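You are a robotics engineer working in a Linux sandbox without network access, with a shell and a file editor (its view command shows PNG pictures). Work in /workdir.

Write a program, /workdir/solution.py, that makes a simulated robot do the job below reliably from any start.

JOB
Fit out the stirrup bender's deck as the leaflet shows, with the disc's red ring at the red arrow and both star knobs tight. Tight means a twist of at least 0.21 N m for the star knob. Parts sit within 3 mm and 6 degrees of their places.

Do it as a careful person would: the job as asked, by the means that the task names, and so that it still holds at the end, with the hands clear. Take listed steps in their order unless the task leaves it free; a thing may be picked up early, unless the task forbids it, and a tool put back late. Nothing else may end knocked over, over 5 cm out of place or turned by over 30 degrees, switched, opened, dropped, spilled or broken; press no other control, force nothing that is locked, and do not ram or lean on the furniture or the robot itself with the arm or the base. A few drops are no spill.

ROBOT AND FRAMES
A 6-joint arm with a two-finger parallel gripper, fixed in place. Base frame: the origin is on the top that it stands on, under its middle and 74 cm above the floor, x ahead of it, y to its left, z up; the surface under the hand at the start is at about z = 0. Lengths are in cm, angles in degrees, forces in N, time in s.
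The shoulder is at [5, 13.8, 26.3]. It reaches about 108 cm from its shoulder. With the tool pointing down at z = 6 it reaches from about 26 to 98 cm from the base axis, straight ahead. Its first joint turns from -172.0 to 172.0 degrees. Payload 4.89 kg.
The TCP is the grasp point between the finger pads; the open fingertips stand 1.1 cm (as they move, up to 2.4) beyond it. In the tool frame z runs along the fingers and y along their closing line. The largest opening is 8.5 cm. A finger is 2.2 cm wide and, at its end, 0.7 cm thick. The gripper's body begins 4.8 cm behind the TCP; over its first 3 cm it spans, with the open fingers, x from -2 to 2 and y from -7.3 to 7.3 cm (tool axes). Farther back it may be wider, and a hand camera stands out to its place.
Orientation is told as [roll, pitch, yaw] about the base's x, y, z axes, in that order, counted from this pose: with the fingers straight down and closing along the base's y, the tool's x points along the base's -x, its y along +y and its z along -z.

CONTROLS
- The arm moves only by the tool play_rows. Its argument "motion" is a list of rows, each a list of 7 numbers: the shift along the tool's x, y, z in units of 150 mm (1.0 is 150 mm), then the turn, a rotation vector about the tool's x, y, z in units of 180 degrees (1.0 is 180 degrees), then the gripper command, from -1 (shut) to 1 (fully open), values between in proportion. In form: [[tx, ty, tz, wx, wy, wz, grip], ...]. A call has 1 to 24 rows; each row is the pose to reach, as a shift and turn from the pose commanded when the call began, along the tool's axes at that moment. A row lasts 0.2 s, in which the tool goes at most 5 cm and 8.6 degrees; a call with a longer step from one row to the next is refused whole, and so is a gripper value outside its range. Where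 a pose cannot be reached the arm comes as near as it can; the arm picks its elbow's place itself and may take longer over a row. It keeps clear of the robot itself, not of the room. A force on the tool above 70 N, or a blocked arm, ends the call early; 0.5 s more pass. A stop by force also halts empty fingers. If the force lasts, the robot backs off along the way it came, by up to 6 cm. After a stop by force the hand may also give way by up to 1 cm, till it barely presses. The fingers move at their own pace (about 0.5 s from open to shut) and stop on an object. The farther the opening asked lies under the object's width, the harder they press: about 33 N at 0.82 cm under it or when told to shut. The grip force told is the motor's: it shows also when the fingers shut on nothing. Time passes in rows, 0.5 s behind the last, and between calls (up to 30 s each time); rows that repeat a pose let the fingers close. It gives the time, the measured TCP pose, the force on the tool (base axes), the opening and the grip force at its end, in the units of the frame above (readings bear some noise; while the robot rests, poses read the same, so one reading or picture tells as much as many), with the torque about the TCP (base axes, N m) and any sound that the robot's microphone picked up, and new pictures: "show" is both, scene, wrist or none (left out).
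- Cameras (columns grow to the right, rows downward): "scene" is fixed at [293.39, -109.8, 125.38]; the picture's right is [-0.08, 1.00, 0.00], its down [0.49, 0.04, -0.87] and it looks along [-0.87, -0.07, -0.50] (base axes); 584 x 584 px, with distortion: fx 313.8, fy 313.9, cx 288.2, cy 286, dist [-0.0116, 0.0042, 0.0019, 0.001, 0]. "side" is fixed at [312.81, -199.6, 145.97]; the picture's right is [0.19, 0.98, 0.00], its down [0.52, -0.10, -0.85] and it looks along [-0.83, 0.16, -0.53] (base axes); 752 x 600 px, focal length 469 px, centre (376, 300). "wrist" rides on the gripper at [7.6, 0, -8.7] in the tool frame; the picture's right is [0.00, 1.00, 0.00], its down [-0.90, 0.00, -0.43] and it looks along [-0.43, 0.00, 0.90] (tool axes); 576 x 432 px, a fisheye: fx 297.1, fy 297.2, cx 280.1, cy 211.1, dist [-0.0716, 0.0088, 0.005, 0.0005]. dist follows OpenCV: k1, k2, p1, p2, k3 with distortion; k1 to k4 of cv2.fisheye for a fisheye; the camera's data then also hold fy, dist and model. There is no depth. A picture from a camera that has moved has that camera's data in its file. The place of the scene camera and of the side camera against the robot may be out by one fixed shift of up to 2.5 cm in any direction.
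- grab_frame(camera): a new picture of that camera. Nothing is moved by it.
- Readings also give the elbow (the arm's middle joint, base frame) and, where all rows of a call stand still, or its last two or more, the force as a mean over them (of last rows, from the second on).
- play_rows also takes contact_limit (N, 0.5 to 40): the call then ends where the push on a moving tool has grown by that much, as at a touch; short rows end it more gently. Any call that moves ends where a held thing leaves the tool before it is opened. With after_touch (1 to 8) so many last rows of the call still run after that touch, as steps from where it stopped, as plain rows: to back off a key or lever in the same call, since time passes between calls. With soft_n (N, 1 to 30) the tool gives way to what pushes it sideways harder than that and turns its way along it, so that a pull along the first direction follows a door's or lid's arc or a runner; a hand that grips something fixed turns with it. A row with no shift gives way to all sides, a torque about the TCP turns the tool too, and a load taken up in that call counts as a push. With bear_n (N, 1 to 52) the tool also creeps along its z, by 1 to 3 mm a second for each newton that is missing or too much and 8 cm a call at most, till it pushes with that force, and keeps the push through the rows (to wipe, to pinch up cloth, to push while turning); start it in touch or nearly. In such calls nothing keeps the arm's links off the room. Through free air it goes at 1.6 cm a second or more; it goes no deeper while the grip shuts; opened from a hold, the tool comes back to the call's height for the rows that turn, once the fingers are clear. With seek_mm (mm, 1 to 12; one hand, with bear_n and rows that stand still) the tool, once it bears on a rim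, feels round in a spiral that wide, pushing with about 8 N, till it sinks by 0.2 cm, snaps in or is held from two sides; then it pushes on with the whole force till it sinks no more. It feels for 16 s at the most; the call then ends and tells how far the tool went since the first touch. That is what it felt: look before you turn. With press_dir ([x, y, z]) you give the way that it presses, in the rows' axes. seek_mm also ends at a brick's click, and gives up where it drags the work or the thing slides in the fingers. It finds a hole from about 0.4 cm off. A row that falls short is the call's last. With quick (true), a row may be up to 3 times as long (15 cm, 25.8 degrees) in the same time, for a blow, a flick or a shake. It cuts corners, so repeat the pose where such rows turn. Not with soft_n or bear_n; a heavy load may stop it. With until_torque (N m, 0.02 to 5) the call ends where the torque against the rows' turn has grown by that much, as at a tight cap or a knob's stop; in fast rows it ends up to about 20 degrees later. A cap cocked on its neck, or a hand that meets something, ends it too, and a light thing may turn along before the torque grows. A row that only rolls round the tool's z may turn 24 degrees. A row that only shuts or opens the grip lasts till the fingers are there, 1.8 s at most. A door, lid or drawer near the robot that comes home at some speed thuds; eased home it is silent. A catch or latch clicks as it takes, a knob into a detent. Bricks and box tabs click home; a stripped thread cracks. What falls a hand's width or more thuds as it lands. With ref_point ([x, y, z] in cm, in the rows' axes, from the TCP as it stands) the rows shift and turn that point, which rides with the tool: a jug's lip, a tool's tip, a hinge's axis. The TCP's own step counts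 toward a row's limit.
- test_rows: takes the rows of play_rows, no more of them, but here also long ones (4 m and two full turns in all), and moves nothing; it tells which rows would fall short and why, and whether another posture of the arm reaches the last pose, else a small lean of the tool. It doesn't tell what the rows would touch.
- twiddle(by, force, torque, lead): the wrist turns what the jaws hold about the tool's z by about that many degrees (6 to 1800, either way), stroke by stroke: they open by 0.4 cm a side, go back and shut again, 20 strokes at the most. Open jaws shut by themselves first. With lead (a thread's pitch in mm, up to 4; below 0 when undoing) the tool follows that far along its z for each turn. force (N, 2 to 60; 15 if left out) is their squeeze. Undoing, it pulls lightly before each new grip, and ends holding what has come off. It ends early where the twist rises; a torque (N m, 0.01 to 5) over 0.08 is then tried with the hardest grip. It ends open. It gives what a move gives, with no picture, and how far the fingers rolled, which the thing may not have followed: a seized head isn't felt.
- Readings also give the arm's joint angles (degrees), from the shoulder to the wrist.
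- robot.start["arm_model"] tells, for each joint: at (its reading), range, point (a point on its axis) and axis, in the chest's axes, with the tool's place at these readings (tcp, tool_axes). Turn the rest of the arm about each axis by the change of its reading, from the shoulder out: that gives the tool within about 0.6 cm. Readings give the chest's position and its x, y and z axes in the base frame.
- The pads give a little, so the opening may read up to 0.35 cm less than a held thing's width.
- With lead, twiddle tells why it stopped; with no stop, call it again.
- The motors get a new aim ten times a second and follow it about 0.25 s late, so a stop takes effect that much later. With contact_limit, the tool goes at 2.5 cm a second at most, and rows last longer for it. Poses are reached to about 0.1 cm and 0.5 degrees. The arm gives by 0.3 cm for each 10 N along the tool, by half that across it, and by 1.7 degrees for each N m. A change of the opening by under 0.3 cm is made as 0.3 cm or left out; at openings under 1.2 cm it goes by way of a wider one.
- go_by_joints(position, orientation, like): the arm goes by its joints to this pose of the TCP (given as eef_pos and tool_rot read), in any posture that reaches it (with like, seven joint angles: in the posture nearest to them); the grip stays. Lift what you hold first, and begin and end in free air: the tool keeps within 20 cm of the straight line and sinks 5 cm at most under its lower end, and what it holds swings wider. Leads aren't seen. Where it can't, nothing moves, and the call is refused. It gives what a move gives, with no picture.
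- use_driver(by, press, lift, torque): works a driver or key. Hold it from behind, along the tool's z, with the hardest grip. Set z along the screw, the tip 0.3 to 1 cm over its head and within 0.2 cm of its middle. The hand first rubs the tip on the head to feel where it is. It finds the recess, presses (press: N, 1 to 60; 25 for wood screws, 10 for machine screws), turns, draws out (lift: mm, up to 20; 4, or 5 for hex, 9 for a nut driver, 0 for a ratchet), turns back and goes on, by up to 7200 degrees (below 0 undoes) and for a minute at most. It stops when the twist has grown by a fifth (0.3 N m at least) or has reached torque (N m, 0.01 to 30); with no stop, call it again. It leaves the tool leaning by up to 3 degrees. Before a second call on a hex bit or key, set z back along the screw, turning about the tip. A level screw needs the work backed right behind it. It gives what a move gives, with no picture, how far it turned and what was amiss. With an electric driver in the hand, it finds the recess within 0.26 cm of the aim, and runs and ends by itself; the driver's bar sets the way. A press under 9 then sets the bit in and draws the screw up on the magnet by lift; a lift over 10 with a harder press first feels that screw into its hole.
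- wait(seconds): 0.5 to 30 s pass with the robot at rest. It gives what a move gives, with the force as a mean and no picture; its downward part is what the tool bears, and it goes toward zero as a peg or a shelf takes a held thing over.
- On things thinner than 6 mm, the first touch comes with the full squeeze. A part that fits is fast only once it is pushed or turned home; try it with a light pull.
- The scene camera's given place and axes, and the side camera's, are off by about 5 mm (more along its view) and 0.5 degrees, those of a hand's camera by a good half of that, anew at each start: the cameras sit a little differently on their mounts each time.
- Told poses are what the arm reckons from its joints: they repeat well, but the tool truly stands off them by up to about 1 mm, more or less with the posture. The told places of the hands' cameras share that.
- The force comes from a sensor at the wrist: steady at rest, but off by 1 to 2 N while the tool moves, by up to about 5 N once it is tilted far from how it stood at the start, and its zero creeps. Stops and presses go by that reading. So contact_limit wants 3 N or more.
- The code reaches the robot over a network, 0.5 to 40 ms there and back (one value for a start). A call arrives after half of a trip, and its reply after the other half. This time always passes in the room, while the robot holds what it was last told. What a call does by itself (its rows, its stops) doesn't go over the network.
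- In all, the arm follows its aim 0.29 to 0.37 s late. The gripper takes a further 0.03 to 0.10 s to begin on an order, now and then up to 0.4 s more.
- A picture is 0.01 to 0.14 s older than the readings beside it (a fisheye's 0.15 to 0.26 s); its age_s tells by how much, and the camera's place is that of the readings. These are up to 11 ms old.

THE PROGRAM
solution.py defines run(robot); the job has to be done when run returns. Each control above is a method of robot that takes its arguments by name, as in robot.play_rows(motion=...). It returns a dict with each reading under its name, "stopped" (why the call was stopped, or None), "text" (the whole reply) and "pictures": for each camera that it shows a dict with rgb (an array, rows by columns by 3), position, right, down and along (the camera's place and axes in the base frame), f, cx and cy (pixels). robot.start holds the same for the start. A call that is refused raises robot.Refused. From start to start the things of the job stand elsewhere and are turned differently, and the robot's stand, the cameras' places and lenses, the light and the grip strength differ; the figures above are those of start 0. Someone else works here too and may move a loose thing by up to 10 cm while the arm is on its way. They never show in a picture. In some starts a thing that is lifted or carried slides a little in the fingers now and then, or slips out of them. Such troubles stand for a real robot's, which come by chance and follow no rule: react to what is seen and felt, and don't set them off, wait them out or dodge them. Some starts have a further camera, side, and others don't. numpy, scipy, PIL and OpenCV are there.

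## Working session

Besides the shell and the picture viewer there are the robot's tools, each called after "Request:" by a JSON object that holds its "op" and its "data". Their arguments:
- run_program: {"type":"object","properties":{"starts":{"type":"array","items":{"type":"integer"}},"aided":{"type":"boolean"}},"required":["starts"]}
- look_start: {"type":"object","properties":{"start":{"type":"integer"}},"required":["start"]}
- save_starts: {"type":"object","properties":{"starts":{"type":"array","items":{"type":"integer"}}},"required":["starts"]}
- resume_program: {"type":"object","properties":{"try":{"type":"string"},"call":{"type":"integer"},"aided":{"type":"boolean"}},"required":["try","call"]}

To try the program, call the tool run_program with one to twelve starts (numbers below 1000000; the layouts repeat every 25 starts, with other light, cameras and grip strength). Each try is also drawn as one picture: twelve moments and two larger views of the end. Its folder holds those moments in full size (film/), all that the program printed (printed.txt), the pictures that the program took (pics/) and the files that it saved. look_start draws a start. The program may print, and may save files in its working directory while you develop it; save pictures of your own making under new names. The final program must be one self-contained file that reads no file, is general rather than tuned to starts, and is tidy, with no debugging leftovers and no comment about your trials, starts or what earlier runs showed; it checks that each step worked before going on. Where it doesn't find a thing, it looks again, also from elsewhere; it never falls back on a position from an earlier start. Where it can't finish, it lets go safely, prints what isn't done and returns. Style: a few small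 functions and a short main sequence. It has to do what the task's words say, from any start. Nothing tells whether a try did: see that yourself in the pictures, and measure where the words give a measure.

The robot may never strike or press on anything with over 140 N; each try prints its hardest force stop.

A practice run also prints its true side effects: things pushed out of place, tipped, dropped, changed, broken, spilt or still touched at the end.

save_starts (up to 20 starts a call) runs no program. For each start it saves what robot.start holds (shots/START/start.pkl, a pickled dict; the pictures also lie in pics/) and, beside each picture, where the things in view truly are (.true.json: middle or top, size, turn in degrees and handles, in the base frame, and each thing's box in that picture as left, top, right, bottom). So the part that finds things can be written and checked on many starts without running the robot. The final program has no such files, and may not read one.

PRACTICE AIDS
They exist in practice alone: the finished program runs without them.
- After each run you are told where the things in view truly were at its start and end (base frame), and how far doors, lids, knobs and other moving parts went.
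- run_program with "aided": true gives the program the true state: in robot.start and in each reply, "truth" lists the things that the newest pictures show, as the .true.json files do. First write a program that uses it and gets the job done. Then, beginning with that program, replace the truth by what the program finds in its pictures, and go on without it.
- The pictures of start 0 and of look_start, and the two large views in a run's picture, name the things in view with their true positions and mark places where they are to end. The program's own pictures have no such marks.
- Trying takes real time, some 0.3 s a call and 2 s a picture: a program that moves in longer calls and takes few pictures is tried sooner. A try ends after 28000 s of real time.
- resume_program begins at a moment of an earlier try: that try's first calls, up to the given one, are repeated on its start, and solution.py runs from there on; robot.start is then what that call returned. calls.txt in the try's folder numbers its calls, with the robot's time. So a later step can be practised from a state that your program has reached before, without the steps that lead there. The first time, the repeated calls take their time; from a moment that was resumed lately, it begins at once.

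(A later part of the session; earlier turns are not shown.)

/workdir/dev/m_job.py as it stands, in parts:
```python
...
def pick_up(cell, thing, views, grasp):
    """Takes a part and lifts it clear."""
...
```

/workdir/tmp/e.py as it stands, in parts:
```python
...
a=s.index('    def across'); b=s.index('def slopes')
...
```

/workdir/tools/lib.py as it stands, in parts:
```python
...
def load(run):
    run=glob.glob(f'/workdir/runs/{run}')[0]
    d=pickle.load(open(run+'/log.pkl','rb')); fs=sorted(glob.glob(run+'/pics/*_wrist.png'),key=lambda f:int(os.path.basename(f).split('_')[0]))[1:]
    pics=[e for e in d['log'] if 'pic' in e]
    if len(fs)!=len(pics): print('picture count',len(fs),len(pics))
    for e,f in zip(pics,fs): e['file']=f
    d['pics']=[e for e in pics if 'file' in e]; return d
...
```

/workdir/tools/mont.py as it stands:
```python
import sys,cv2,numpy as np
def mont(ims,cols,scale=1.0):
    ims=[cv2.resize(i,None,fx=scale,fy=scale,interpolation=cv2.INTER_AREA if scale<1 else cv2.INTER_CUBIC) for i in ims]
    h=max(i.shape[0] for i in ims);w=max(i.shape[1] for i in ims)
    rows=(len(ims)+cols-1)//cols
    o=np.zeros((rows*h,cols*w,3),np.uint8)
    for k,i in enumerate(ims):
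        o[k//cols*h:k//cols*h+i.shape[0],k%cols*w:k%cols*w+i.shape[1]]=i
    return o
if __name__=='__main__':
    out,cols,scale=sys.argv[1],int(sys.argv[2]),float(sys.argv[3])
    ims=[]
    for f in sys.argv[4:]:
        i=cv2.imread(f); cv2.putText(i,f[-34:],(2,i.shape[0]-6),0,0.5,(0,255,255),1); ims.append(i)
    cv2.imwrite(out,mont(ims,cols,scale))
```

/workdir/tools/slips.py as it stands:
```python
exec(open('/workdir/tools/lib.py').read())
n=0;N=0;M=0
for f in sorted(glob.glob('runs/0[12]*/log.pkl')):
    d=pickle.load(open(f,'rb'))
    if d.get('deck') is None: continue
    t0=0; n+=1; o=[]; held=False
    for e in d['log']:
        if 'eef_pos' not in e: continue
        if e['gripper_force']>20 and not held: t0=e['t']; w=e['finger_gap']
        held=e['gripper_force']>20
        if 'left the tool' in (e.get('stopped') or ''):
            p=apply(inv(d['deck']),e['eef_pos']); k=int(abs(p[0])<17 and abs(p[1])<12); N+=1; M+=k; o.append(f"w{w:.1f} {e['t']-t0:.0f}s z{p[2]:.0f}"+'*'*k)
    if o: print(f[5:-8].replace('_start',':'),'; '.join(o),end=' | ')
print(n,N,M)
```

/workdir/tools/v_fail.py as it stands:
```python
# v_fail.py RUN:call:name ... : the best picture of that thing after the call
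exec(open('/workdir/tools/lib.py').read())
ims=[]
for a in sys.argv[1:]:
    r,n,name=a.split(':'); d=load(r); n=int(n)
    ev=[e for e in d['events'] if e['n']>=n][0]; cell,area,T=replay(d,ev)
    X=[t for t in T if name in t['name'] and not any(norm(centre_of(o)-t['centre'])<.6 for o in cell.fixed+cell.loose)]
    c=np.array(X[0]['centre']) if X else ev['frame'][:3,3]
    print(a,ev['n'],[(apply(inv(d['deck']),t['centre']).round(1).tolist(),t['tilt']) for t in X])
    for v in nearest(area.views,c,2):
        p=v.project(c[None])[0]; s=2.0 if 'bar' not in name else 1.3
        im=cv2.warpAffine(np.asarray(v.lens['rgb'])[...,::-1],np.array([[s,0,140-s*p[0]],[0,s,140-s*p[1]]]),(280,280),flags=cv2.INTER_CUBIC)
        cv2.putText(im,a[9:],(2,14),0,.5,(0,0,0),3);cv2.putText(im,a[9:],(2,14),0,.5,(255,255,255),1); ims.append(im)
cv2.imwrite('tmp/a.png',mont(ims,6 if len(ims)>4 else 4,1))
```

```bash
cd /workdir; cat > tools/tr.sh <<'E'
#!/bin/bash
# tr.sh RUN FROM LINES : compact trace
echo "== $1"; awk -F'[][]' -v a=$2 '$2>=a' /workdir/runs/$1/dev.txt | grep -v "plan_move\|free_hand\|survey\|search_near\| insert \|looking again\|pick_up.*-> [0-9]" | head -$3 | sed -E 's/(locate [a-z ]+)@[^>]*->[a-z ]+/\1/; s/ [0-9]+s$//; s/centre sleeve|star knob|pin bar|collar pin|feed roller|stop peg|pin roller//g' | cut -c1-130
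E
chmod +x tools/tr.sh; tools/tr.sh 024_start44 161 16; tools/tr.sh 024_start41 806 32; python3 - <<'E'
exec(open('/workdir/tools/lib.py').read())
d=load('024_start41'); ims=[]
for e in d['pics']:
    if 675<e['n']<=716 or 793<=e['n']<=806:
        i=cv2.imread(e['file'])[40:360,120:440].copy(); cv2.putText(i,str(e['n']),(4,20),0,.7,(0,255,255),2); ims.append(i)
cv2.imwrite('tmp/a.png',mont(ims,5,.9))
E
```

```text
== 024_start44
[185] find  True -> @[-17.51 9.05 1.11]t90 true-est [-0.09 0.02 0. ] tilt 90
[185] rake_out @[-16.12 8.48 1.1 ]t90 ->
[188] locate @[-17.46 9.41 1.11]t90 true-est [-0.14 -0.35 0. ] tilt 90
[188] plan_aside @[-17.46 9.41 1.11]t90 -> None
[188] plan_rake @[-17.46 9.41 1.11]t90 1.50 -> None
[188] rake_out @[-17.46 9.41 1.11]t90 RAISED the fingers cannot get at the 
[205] find  True -> @[-17.51 9.02 1.11]t90 true-est [-0.09 0.04 0. ] tilt 90
[208] locate @[-17.45 9.36 1.11]t90 true-est [-0.14 -0.3 0. ] tilt 90
[208] plan_aside @[-17.45 9.36 1.11]t90 -> None
[208] plan_rake @[-17.45 9.36 1.11]t90 1.50 -> None
[208] rake_out @[-17.45 9.36 1.11]t90 RAISED the fingers cannot get at the 
[225] find  True -> @[-17.51 9.08 1.1 ]t90 true-est [-0.09 -0.01 0.01] tilt 90
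[228] locate @[-17.53 8.98 1.1 ]t90 true-est [-0.06 0.09 0.01] tilt 90
[228] plan_aside @[-17.53 8.98 1.1 ]t90 -> None
[228] plan_rake @[-17.53 8.98 1.1 ]t90 1.50 -> None
[228] rake_out @[-17.53 8.98 1.1 ]t90 RAISED the fingers cannot get at the 
== 024_start41
[829] find  True -> @[ 8.76 -20.88 1.48]t90 true-est [-0.07 -0.01 0.02] tilt 90
[832] locate @[ 8.66 -21.04 1.48]t90 true-est [0.03 0.14 0.02] tilt 90
[832] plan_aside @[ 8.66 -21.04 1.48]t90 -> grasp(l50 w3.0 c0)
[844] check_hold -> @[ 16.69 -19.81 8.99]t107 true-est [-0.4 -0.1 0.51] tilt 90
[844] lower RAISED there is no free way
[868] find  True -> @[ 16.83 -18.83 1.48]t90 true-est [0.06 0.02 0.02] tilt 90
[871] locate @[ 16.81 -18.84 1.48]t90 true-est [0.08 0.04 0.02] tilt 90
[871] plan_aside @[ 16.81 -18.84 1.48]t90 -> grasp(l40 w3.0 c0)
[880] pick_up @[ 16.81 -18.84 1.48]t90 grasp(l40 w3.0 c0) RAISED the fingers missed the 
[899] find  True -> @[ 14.48 -19.32 1.48]t90 true-est [-0.19 0.02 0.01] tilt 90
[902] locate @[ 14.24 -19.36 1.48]t90 true-est [0.05 0.06 0.01] tilt 90
[902] plan_aside @[ 14.24 -19.36 1.48]t90 -> grasp(l40 w3.0 c0)
[914] check_hold -> @[ 8.75 -19.33 9.5 ]t90 true-est [ 0.14 -0.07 -0. ] tilt 90
[917] check_hold -> @[ 3.98 -28.98 8.28]t180 true-est [-0. -0.01 -0.09] tilt 90
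[920] lower -> @[ 4.03 -29.03 1.5 ]t180
[927] locate @[ 4. -29. 1.27]t180 RAISED the  is no longer where it was
[944] find  True -> @[ 3.98 -28.96 1.48]t90 true-est [-0. -0.03 0.02] tilt 90
[947] locate @[ 3.48 -28.76 1.48]t90 true-est [ 0.5 -0.23 0.02] tilt 90
[947] plan_aside @[ 3.48 -28.76 1.48]t90 -> grasp(l50 w3.0 c0)
[959] check_hold -> @[ 10.27 -31.05 8.65]t94 true-est [ 1.11 -0.35 0.74] tilt 90
[962] check_hold -> @[ 3.48 -28.86 6.48]t162 true-est [-0.1 -0.03 3.01] tilt 90
[965] lower -> @[ 3.98 -29.02 0.25]t180
[972] locate @[ 3.73 -29.26 1.27]t180 true-est [-0.85 0.37 0.23] tilt 90
[977] pick_up @[ 3.73 -29.26 1.27]t180 grasp(l0 w3.0 c0) RAISED the  is no longer where it was
[995] find  True -> @[ 2.91 -28.8 1.48]t90 true-est [-0.03 -0.09 0.02] tilt 90
[998] locate @[ 2.89 -28.83 1.48]t90 true-est [-0.01 -0.06 0.02] tilt 90
[998] plan_aside @[ 2.89 -28.83 1.48]t90 -> grasp(l50 w3.0 c0)
[1010] check_hold -> @[ 10.39 -31.39 7.59]t76 true-est [-0.61 0.19 1.8 ] tilt 90
[1013] check_hold -> @[ 3.95 -28.99 6.96]t178 true-est [-1.47 0.4 0.23] tilt 90
[1016] lower -> @[ 4. -29. 1.34]t180
[1019] fill  RAISED the  could not be fitted
[1026] locate @[48.08 2.45 2.31]t0 true-est [ 0.03 -0.08 0.1 ] tilt 0
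```

View /workdir/tmp/a.png

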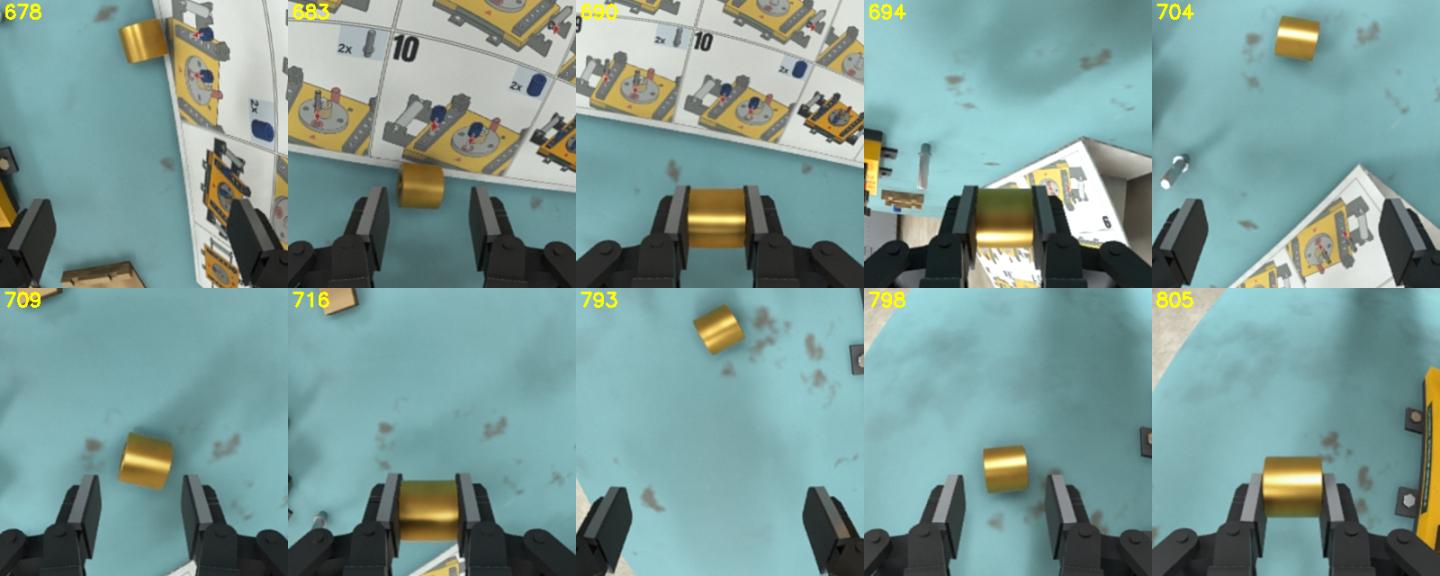

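```bash
cd /workdir && wc -l dev/*.py && cat dev/build.sh && ls
```

```text
  123 dev/a_geo.py
   88 dev/b_parts.py
   34 dev/base0.py
   87 dev/c_body.py
  257 dev/d_see.py
  130 dev/e_find.py
  101 dev/f_arm.py
  184 dev/h_cell.py
  157 dev/k_grasp.py
   44 dev/kin.py
  273 dev/m_job.py
   30 dev/x_dev.py
   32 dev/y_aided.py
   94 dev/y_fault.py
   64 dev/y_main.py
   19 dev/y_probe.py
   13 dev/y_survey.py
 1730 total
#!/bin/bash
cd /workdir
if [ $1 = final ]; then cat dev/[a-w]_*.py > solution.py
else (echo 'import os; os.environ["OPENBLAS_NUM_THREADS"] = os.environ["OMP_NUM_THREADS"] = "1"'; cat dev/[a-w]_*.py dev/x_dev.py dev/y_$1.py) > solution.py; fi
python3 -m py_compile solution.py
__pycache__
dev
pics
runs
shots
solution.py
start0
tmp
tools
```

```bash
cd /workdir && cat dev/a_geo.py dev/b_parts.py dev/c_body.py
```

```text
"""Fits out the stirrup bender's deck, part by part, by the wrist camera and by touch.

Lengths are in cm and angles in degrees. A pose is a 4 x 4 matrix in the base frame. The deck's own
frame has its origin on the bench under the spindle, with the red arrow on its -y side.
"""
from dataclasses import dataclass, field
from functools import cached_property, reduce
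from itertools import product

import cv2
import numpy as np
from numpy.linalg import inv, norm
from scipy.spatial.transform import Rotation


# ---------------------------------------------------------------- geometry

def shift(x=0.0, y=0.0, z=0.0):
    pose = np.eye(4)
    pose[:3, 3] = x, y, z
    return pose


def turn(x=0.0, y=0.0, z=0.0):
    pose = np.eye(4)
    pose[:3, :3] = cv2.Rodrigues(np.radians([x, y, z], dtype=float))[0]
    return pose


def nudge(step):
    return shift(*step[:3]) @ turn(*step[3:])


def rotvec(pose):
    return Rotation.from_matrix(pose[:3, :3]).as_rotvec(degrees=True)


def apply(pose, points):
    return np.asarray(points, float) @ pose[:3, :3].T + pose[:3, 3]


def moved(pose, step):
    """The pose shifted along, and turned in place about, the base axes."""
    return shift(*pose[:3, 3]) @ nudge(step) @ shift(*-pose[:3, 3]) @ pose


def heading(pose):
    return np.degrees(np.arctan2(pose[1, 0], pose[0, 0]))


def lean(pose):
    """The angle between a pose's z axis and the vertical line."""
    return np.degrees(np.arccos(min(1.0, abs(pose[2, 2]))))


def line(start, end, step=2.0):
    """Poses on the straight way from start to end."""
    change = inv(start) @ end
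    way = np.r_[change[:3, 3], rotvec(change)]
    count = int(max(norm(way[:3]) / step, norm(way[3:]) / 7)) + 1
    return [start @ nudge(way * k / count) for k in range(1, count + 1)]


DOWN = turn(y=180)


@dataclass
class Solid:
    """An upright box or, if round, a cylinder; half holds half its sizes."""
    pose: np.ndarray
    half: np.ndarray
    round: bool = False
    lobes: float = 0.0
    colour: str = "black"

    def at(self, pose, colour="black"):
        return Solid(pose @ self.pose, self.half, self.round, self.lobes, colour)

    def distance(self, points):
        x, y, z = np.abs((points - self.pose[:3, 3]) @ self.pose[:3, :3]).T
        x, y = (np.sqrt(x * x + y * y), 0) if self.round else (x, y)
        over = x - self.half[0], y - self.half[1], z - self.half[2]
        return (np.sqrt(sum(np.maximum(d, 0) ** 2 for d in over)) + np.minimum(reduce(np.maximum, over), 0)).T

    @cached_property
    def top(self):
        return self.edges()[:, 2].max()

    def rim(self):
        """Points round the solid's waist, anticlockwise."""
        x, y, _ = self.half
        return circle(x, lobes=self.lobes) if self.round else polygon([(x, y), (-x, y), (-x, -y), (x, -y)])

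    def edges(self):
        """Points round the solid's foot and top."""
        return apply(self.pose, np.vstack([self.rim() + (0, 0, z) for z in (-self.half[2], self.half[2])]))


def box(width, length, bottom, top, x=0.0, y=0.0):
    return Solid(shift(x, y, (bottom + top) / 2), np.array([width, length, top - bottom]) / 2)


def rod(diameter, bottom, top, x=0.0, y=0.0, lobes=0.0):
    return Solid(shift(x, y, (bottom + top) / 2), np.array([diameter, diameter, top - bottom]) / 2, True, lobes)


def circle(radius, z=0.0, x=0.0, y=0.0, lobes=0.0):
    angle = np.linspace(0, 2 * np.pi, 12 * int(2 + radius + 4 * lobes), endpoint=False)
    radius = radius - lobes * (1 - np.cos(6 * angle)) / 2
    return np.c_[x + radius * np.cos(angle), y + radius * np.sin(angle), z + 0 * angle]


def polygon(corners, z=0.0):
    corners = np.c_[corners, np.full(len(corners), z)]
    sides = zip(corners, np.roll(corners, -1, 0))
    return np.vstack([np.linspace(a, b, 7 + int(1.5 * norm(b - a)), endpoint=False) for a, b in sides])


def clearance(points, solids):
    """Each point's distance from the nearest solid."""
    return reduce(np.minimum, (solid.distance(points) for solid in solids))


# ---------------------------------------------------------------- the things of the job

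@dataclass(eq=False)
class Kind:
    """A thing's shape, with z up as it is fitted, and how it is held."""
    name: str
    solids: list
    marks: list = field(default_factory=list)  # outlines of holes and paint, seen from above
    colour: str = "black"
    width: float = 0.0  # between the fingers
    grip: float = 0.0  # height of the gripped point
    depth: float = 0.0  # how far the fingertips reach past that point
    repeat: int = 0  # it looks the same after this turn about z; 0 if after any
    tilts: tuple = (0,)  # the turns about y in which it can lie on a flat top
    level: float = 0.0  # the height at which it is laid out


@dataclass(eq=False)
class Thing:
    kind: Kind
    pose: np.ndarray

    @property
    def solids(self):
        return [solid.at(self.pose, self.kind.colour) for solid in self.kind.solids]

    @property
    def middle(self):
        return apply(self.pose, self.kind.solids[0].pose[:3, 3])

    @property
    def points(self):
        return np.vstack([solid.edges() for solid in self.solids])

    def turned(self, rotation):
        """The thing turned in place about the base axes."""
        return Thing(self.kind, shift(*self.middle) @ rotation @ shift(*-self.middle) @ self.pose)

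    def resting(self, level=0.0):
        """The thing raised or lowered until it lies on a level."""
        return Thing(self.kind, shift(z=level - self.points[:, 2].min()) @ self.pose)


SIDES = (-1, 1)
WASHER = Kind("thrust washer", [rod(4.57, 0, 0.36)], [circle(1.07, 0.36)], "brass", 4.6, 0.2, 0.15, level=1.2)
DISC = Kind("bending disc", [rod(9, 0, 1.15), rod(1.6, 1.4, 4.85), rod(2.45, 1.15, 1.4)],
            [circle(0.52, 1.15, x, y) for x, y in ((3.3, 0), (0, 3.3), (-3.3, 0), (0, -3.3))]
            + [circle(1.1, 1.15, 0, -3.3)], "steel", 1.6, 3.6, 1.5, 360)
BAR = Kind("pin bar", [box(2.2, 14.8, 0, 1.6)],
           [circle(r, 1.6, 0, s * y) for s in SIDES for r, y in ((0.52, 1.1), (0.52, 3.3), (0.43, 6.2))],
           "black", 2.2, 0.8, 0.55, 180, tilts=(0, 90))
KNOB = Kind("star knob", [rod(3.16, 0.9, 2.2, lobes=0.32), rod(1.7, 0, 0.9)], [circle(0.41, 2.2)],
            "black", 3.2, 1.55, 0.9, 60, tilts=(0, 52, 90, 180))
FEED_ROLLER = Kind("feed roller", [rod(1.97, -3.95, 3.95), rod(0.72, -5.3, 5.3)], [], "steel", 2.0, 0, 0.75,
                   tilts=(90,), level=0.8)
PEG = Kind("stop peg", [rod(1.4, 1.5, 4.2), rod(0.75, 0, 1.5)], [], "red", 1.4, 3.0, 1.1, tilts=(0, 90, 180))
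SLEEVE = Kind("centre sleeve", [rod(2.97, 0, 2.55)], [circle(0.85, 2.55)], "brass", 3.0, 1.3, 0.9, tilts=(0, 90))
PIN = Kind("collar pin", [rod(0.95, 0, 4.6), rod(1.5, 1.1, 1.3)], [circle(0.38, 4.7)], "steel", 0.95, 3.2, 1.2,
           tilts=(0, 94))
PIN_ROLLER = Kind("pin roller", [rod(2.17, 0, 2.55)], [circle(0.53, 2.55)], "blue", 2.2, 1.3, 0.9, tilts=(0, 90))

WASHER_REST = Kind("washer rest", [box(2.4, 7.6, 0, 1.2)], colour="wood", repeat=180)
ROLLER_REST = Kind("roller rest", [box(10.4, 9, 0, 0.5), box(1, 9, 0, 2, -4.7), box(1, 9, 0, 2, 4.7)],
                   colour="wood", repeat=180)
HOLDER = Kind("pin holder", [box(14.4, 3.6, 0, 1.6)], [circle(0.52, 1.6, x) for x in (-5, 0, 5)], "wood", repeat=180)

DECK_TOP = 3.0
DECK = Kind("deck", [box(20, 17, 0, DECK_TOP)],
            [circle(0.41, DECK_TOP, x, y) for x, y in ((-3.1, 5.6), (0, 6.4), (3.1, 5.6))]
            + [polygon([(0, -5.1), (-0.77, -6.6), (0.77, -6.6)], DECK_TOP + 0.02)], "brass")
FITTINGS = Kind("spindle, studs, brackets and feet", [rod(1.95, 3, 4.3)] + [
    solid for x, y in product(SIDES, SIDES) for solid in (
        rod(0.75, 3, 5.2 + 0.2 * y, 7.6 * x, 6.2 * y), box(5.4, 0.7, 0, 3.1, 12.7 * x, 4.65 * y),
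        box(3.5, 0.7, 3.1, 4.5, 13.7 * x, 4.65 * y), box(2.6, 2.2, 0, 0.9, 4.3 * x, 9.6 * y))])
BOUNDS = Kind("wall behind the bench, and the next bench", [box(400, 40, 0, 200, 0, 66), box(40, 400, 0, 40, -100)])
LEAFLET_SLANT = 27
LEAFLET = Kind("leaflet", [box(42, 0.1, 0, 29.7).at(turn(x=-LEAFLET_SLANT))], repeat=360)
LEAFLET_MARGIN = Kind("leaflet's lower margin", [box(42, 1.5, 0, 1)], colour="paper", repeat=180)
LEAFLET_PROP = Kind("leaflet's prop", [box(42, 1.4, 0, 0.8), box(42, 19, 0, 2.5, 0, 10.2),
                                       box(42, 13, 2.5, 12, 0, 13), box(42, 7, 12, 22, 0, 15)])
MAST = rod(6, 10, 110, -9, -16)
STAND = [box(27, 34.5, 7.5, 10, 1, -4.75), rod(20, 0, 7.5), rod(15, 10, 33, 6), MAST]
STAND_BERTH = [box(29.3, 36.8, 6.35, 11, 1, -4.75), rod(22.4, 0, 7.5), rod(19.5, 10, 34, 6)]  # the arm will not enter it

STOCK = {DISC: 1, BAR: 2, FEED_ROLLER: 2, WASHER: 1, SLEEVE: 1, KNOB: 2, PEG: 1, PIN_ROLLER: 2,
         HOLDER: 1, ROLLER_REST: 1, WASHER_REST: 1, PIN: 2}


# ---------------------------------------------------------------- the robot's build

SHOULDER = np.array([6.0, 0.0, 26.3])
UPPER_ARM, FOREARM, WRIST_SIDE, WRIST_LINK, HAND_LENGTH = 42.5, 39.22, 13.4, 10.0, 24.2
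JOINT_LOW, JOINT_HIGH = np.array([[-165, -90, 12, -60, 20, -172], [165, 108, 158, 265, 160, 172]])
RAISED = np.array([0, -5, 105, 100, 90, 0])  # joint angles that hold the hand close in and over the leaflet's height
WIDE = 8.5
CAMERA = shift(7.6, 0, -8.7) @ turn(y=-25.5) @ turn(z=90)


def bearing(points):
    """The direction of points as seen from the first joint's axis."""
    return np.degrees(np.arctan2(points[..., 1], points[..., 0] - SHOULDER[0]))


def joints_for(tool):
    """The six joint angles that give a tool pose with the elbow up; None if it is out of reach."""
    along = tool[:3, 2]
    wrist = tool[:3, 3] - HAND_LENGTH * along - SHOULDER
    with np.errstate(invalid="ignore", divide="ignore"):
        pan = np.arctan2(wrist[1], wrist[0]) - np.arcsin(WRIST_SIDE / norm(wrist[:2]))
        back = turn(z=-np.degrees(pan))[:3, :3]
        (x, y, z), wrist = (back @ tool[:3, :3]).T, back @ wrist
        pitch = np.arctan2(-z[0], -z[2])
        link = np.array([np.cos(pitch), 0, -np.sin(pitch)])
        out, _, up = wrist - WRIST_LINK * link
        elbow = np.arccos((out ** 2 + up ** 2 - UPPER_ARM ** 2 - FOREARM ** 2) / (2 * UPPER_ARM * FOREARM))
        lift = np.arctan2(out, up) - np.arctan2(FOREARM * np.sin(elbow), UPPER_ARM + FOREARM * np.cos(elbow))
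        joints = np.degrees([pan, lift, elbow, lift + elbow - pitch, np.arccos(z[1]), np.arctan2(y @ link, -x @ link)])
    return joints if np.all((JOINT_LOW < joints) & (joints < JOINT_HIGH)) else None


def links_at(joints):
    """The poses of upper arm, forearm and tool."""
    pan, lift, elbow, pitch, sway, roll = joints
    upper = shift(*SHOULDER) @ turn(z=pan) @ turn(y=lift)
    fore = upper @ shift(z=UPPER_ARM) @ turn(y=elbow)
    wrist = fore @ shift(0, WRIST_SIDE, FOREARM) @ turn(y=-pitch) @ shift(WRIST_LINK)
    return upper, fore, wrist @ turn(x=90 - sway) @ shift(z=-HAND_LENGTH) @ turn(z=-roll) @ DOWN


def tip_reach(gap):
    """How far the fingertips stand beyond the TCP at an opening."""
    return np.sqrt(5.715 ** 2 - (gap / 2 - 0.62) ** 2) - 3.3


def hand_blocks(gap):
    """The fingers and the gripper's body as convex clouds of points in the tool frame."""
    y, z = gap / 2, tip_reach(gap)
    sections = [((1.1, y, y + 0.7, z), (1.1, y, y + 0.8, z - 1.8)),
                ((1.1, y, y + 1.3, z - 1.8), (1.1, y, y + 1.5, z - 3.7)),
                ((1.4, y, y + 2.2, z - 3.7), (2.0, y / 2, 5.9 + y / 3, -6.3)),
                ((2.0, 0, 3.0, -5.8), (3.8, 0, 6.0, -8.0))]
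    return [np.array([(x, side * across, along) for half, inner, outer, along in np.linspace(*ends, 4)
                      for x in np.linspace(-half, half, 4) for across in np.linspace(inner, outer, 3)])
            for ends in sections for side in SIDES]


def arm_solids(joints):
    """Shoulder, upper arm and forearm."""
    upper, fore, _ = links_at(joints)
    return [rod(14, -21, 7).at(upper @ turn(x=90)), rod(12, -7, UPPER_ARM + 6, 0, 13.8).at(upper),
            rod(10, -6, FOREARM - 8).at(fore)]


def room_with(joints, points, solids):
    """The least distance of the arm, and of points that ride on the tool, from the solids."""
    upper, fore, tool = links_at(joints)
    upper_arm = apply(upper, np.linspace((0, 13.8, 0), (0, 13.8, UPPER_ARM), 9))
    forearm = apply(fore, np.linspace((0, 0, 0), (0, 0, FOREARM), 9))
    balls = np.vstack([apply(tool, [(7.8, 0, -10), (0, -3.5, -6.5), (0, 3.5, -6.5)]),  # camera and knuckles
                       apply(tool, np.linspace((0, 0, -11), (0, 0, -26), 4)),
                       apply(fore, [(0, WRIST_SIDE, FOREARM)]), forearm[5:]])
    radii = np.r_[3.5, 2.4, 2.4, [5] * 4, [6.5] * 5]
    meets_itself = (rod(14, -7, UPPER_ARM, 0, 13.8).at(upper).distance(balls) < radii).any()
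    if meets_itself or MAST.distance(np.vstack([upper_arm, forearm])).min() < 7.2:
        return -np.inf
    distance = clearance(np.vstack([balls, apply(tool, points)]), solids + STAND_BERTH)
    distance[:len(radii)] = np.minimum(distance[:len(radii)], balls[:, 2]) - radii
    return distance.min()


def room_at(tool, points, solids):
    joints = joints_for(tool)
    return -np.inf if joints is None else room_with(joints, points, solids)
```

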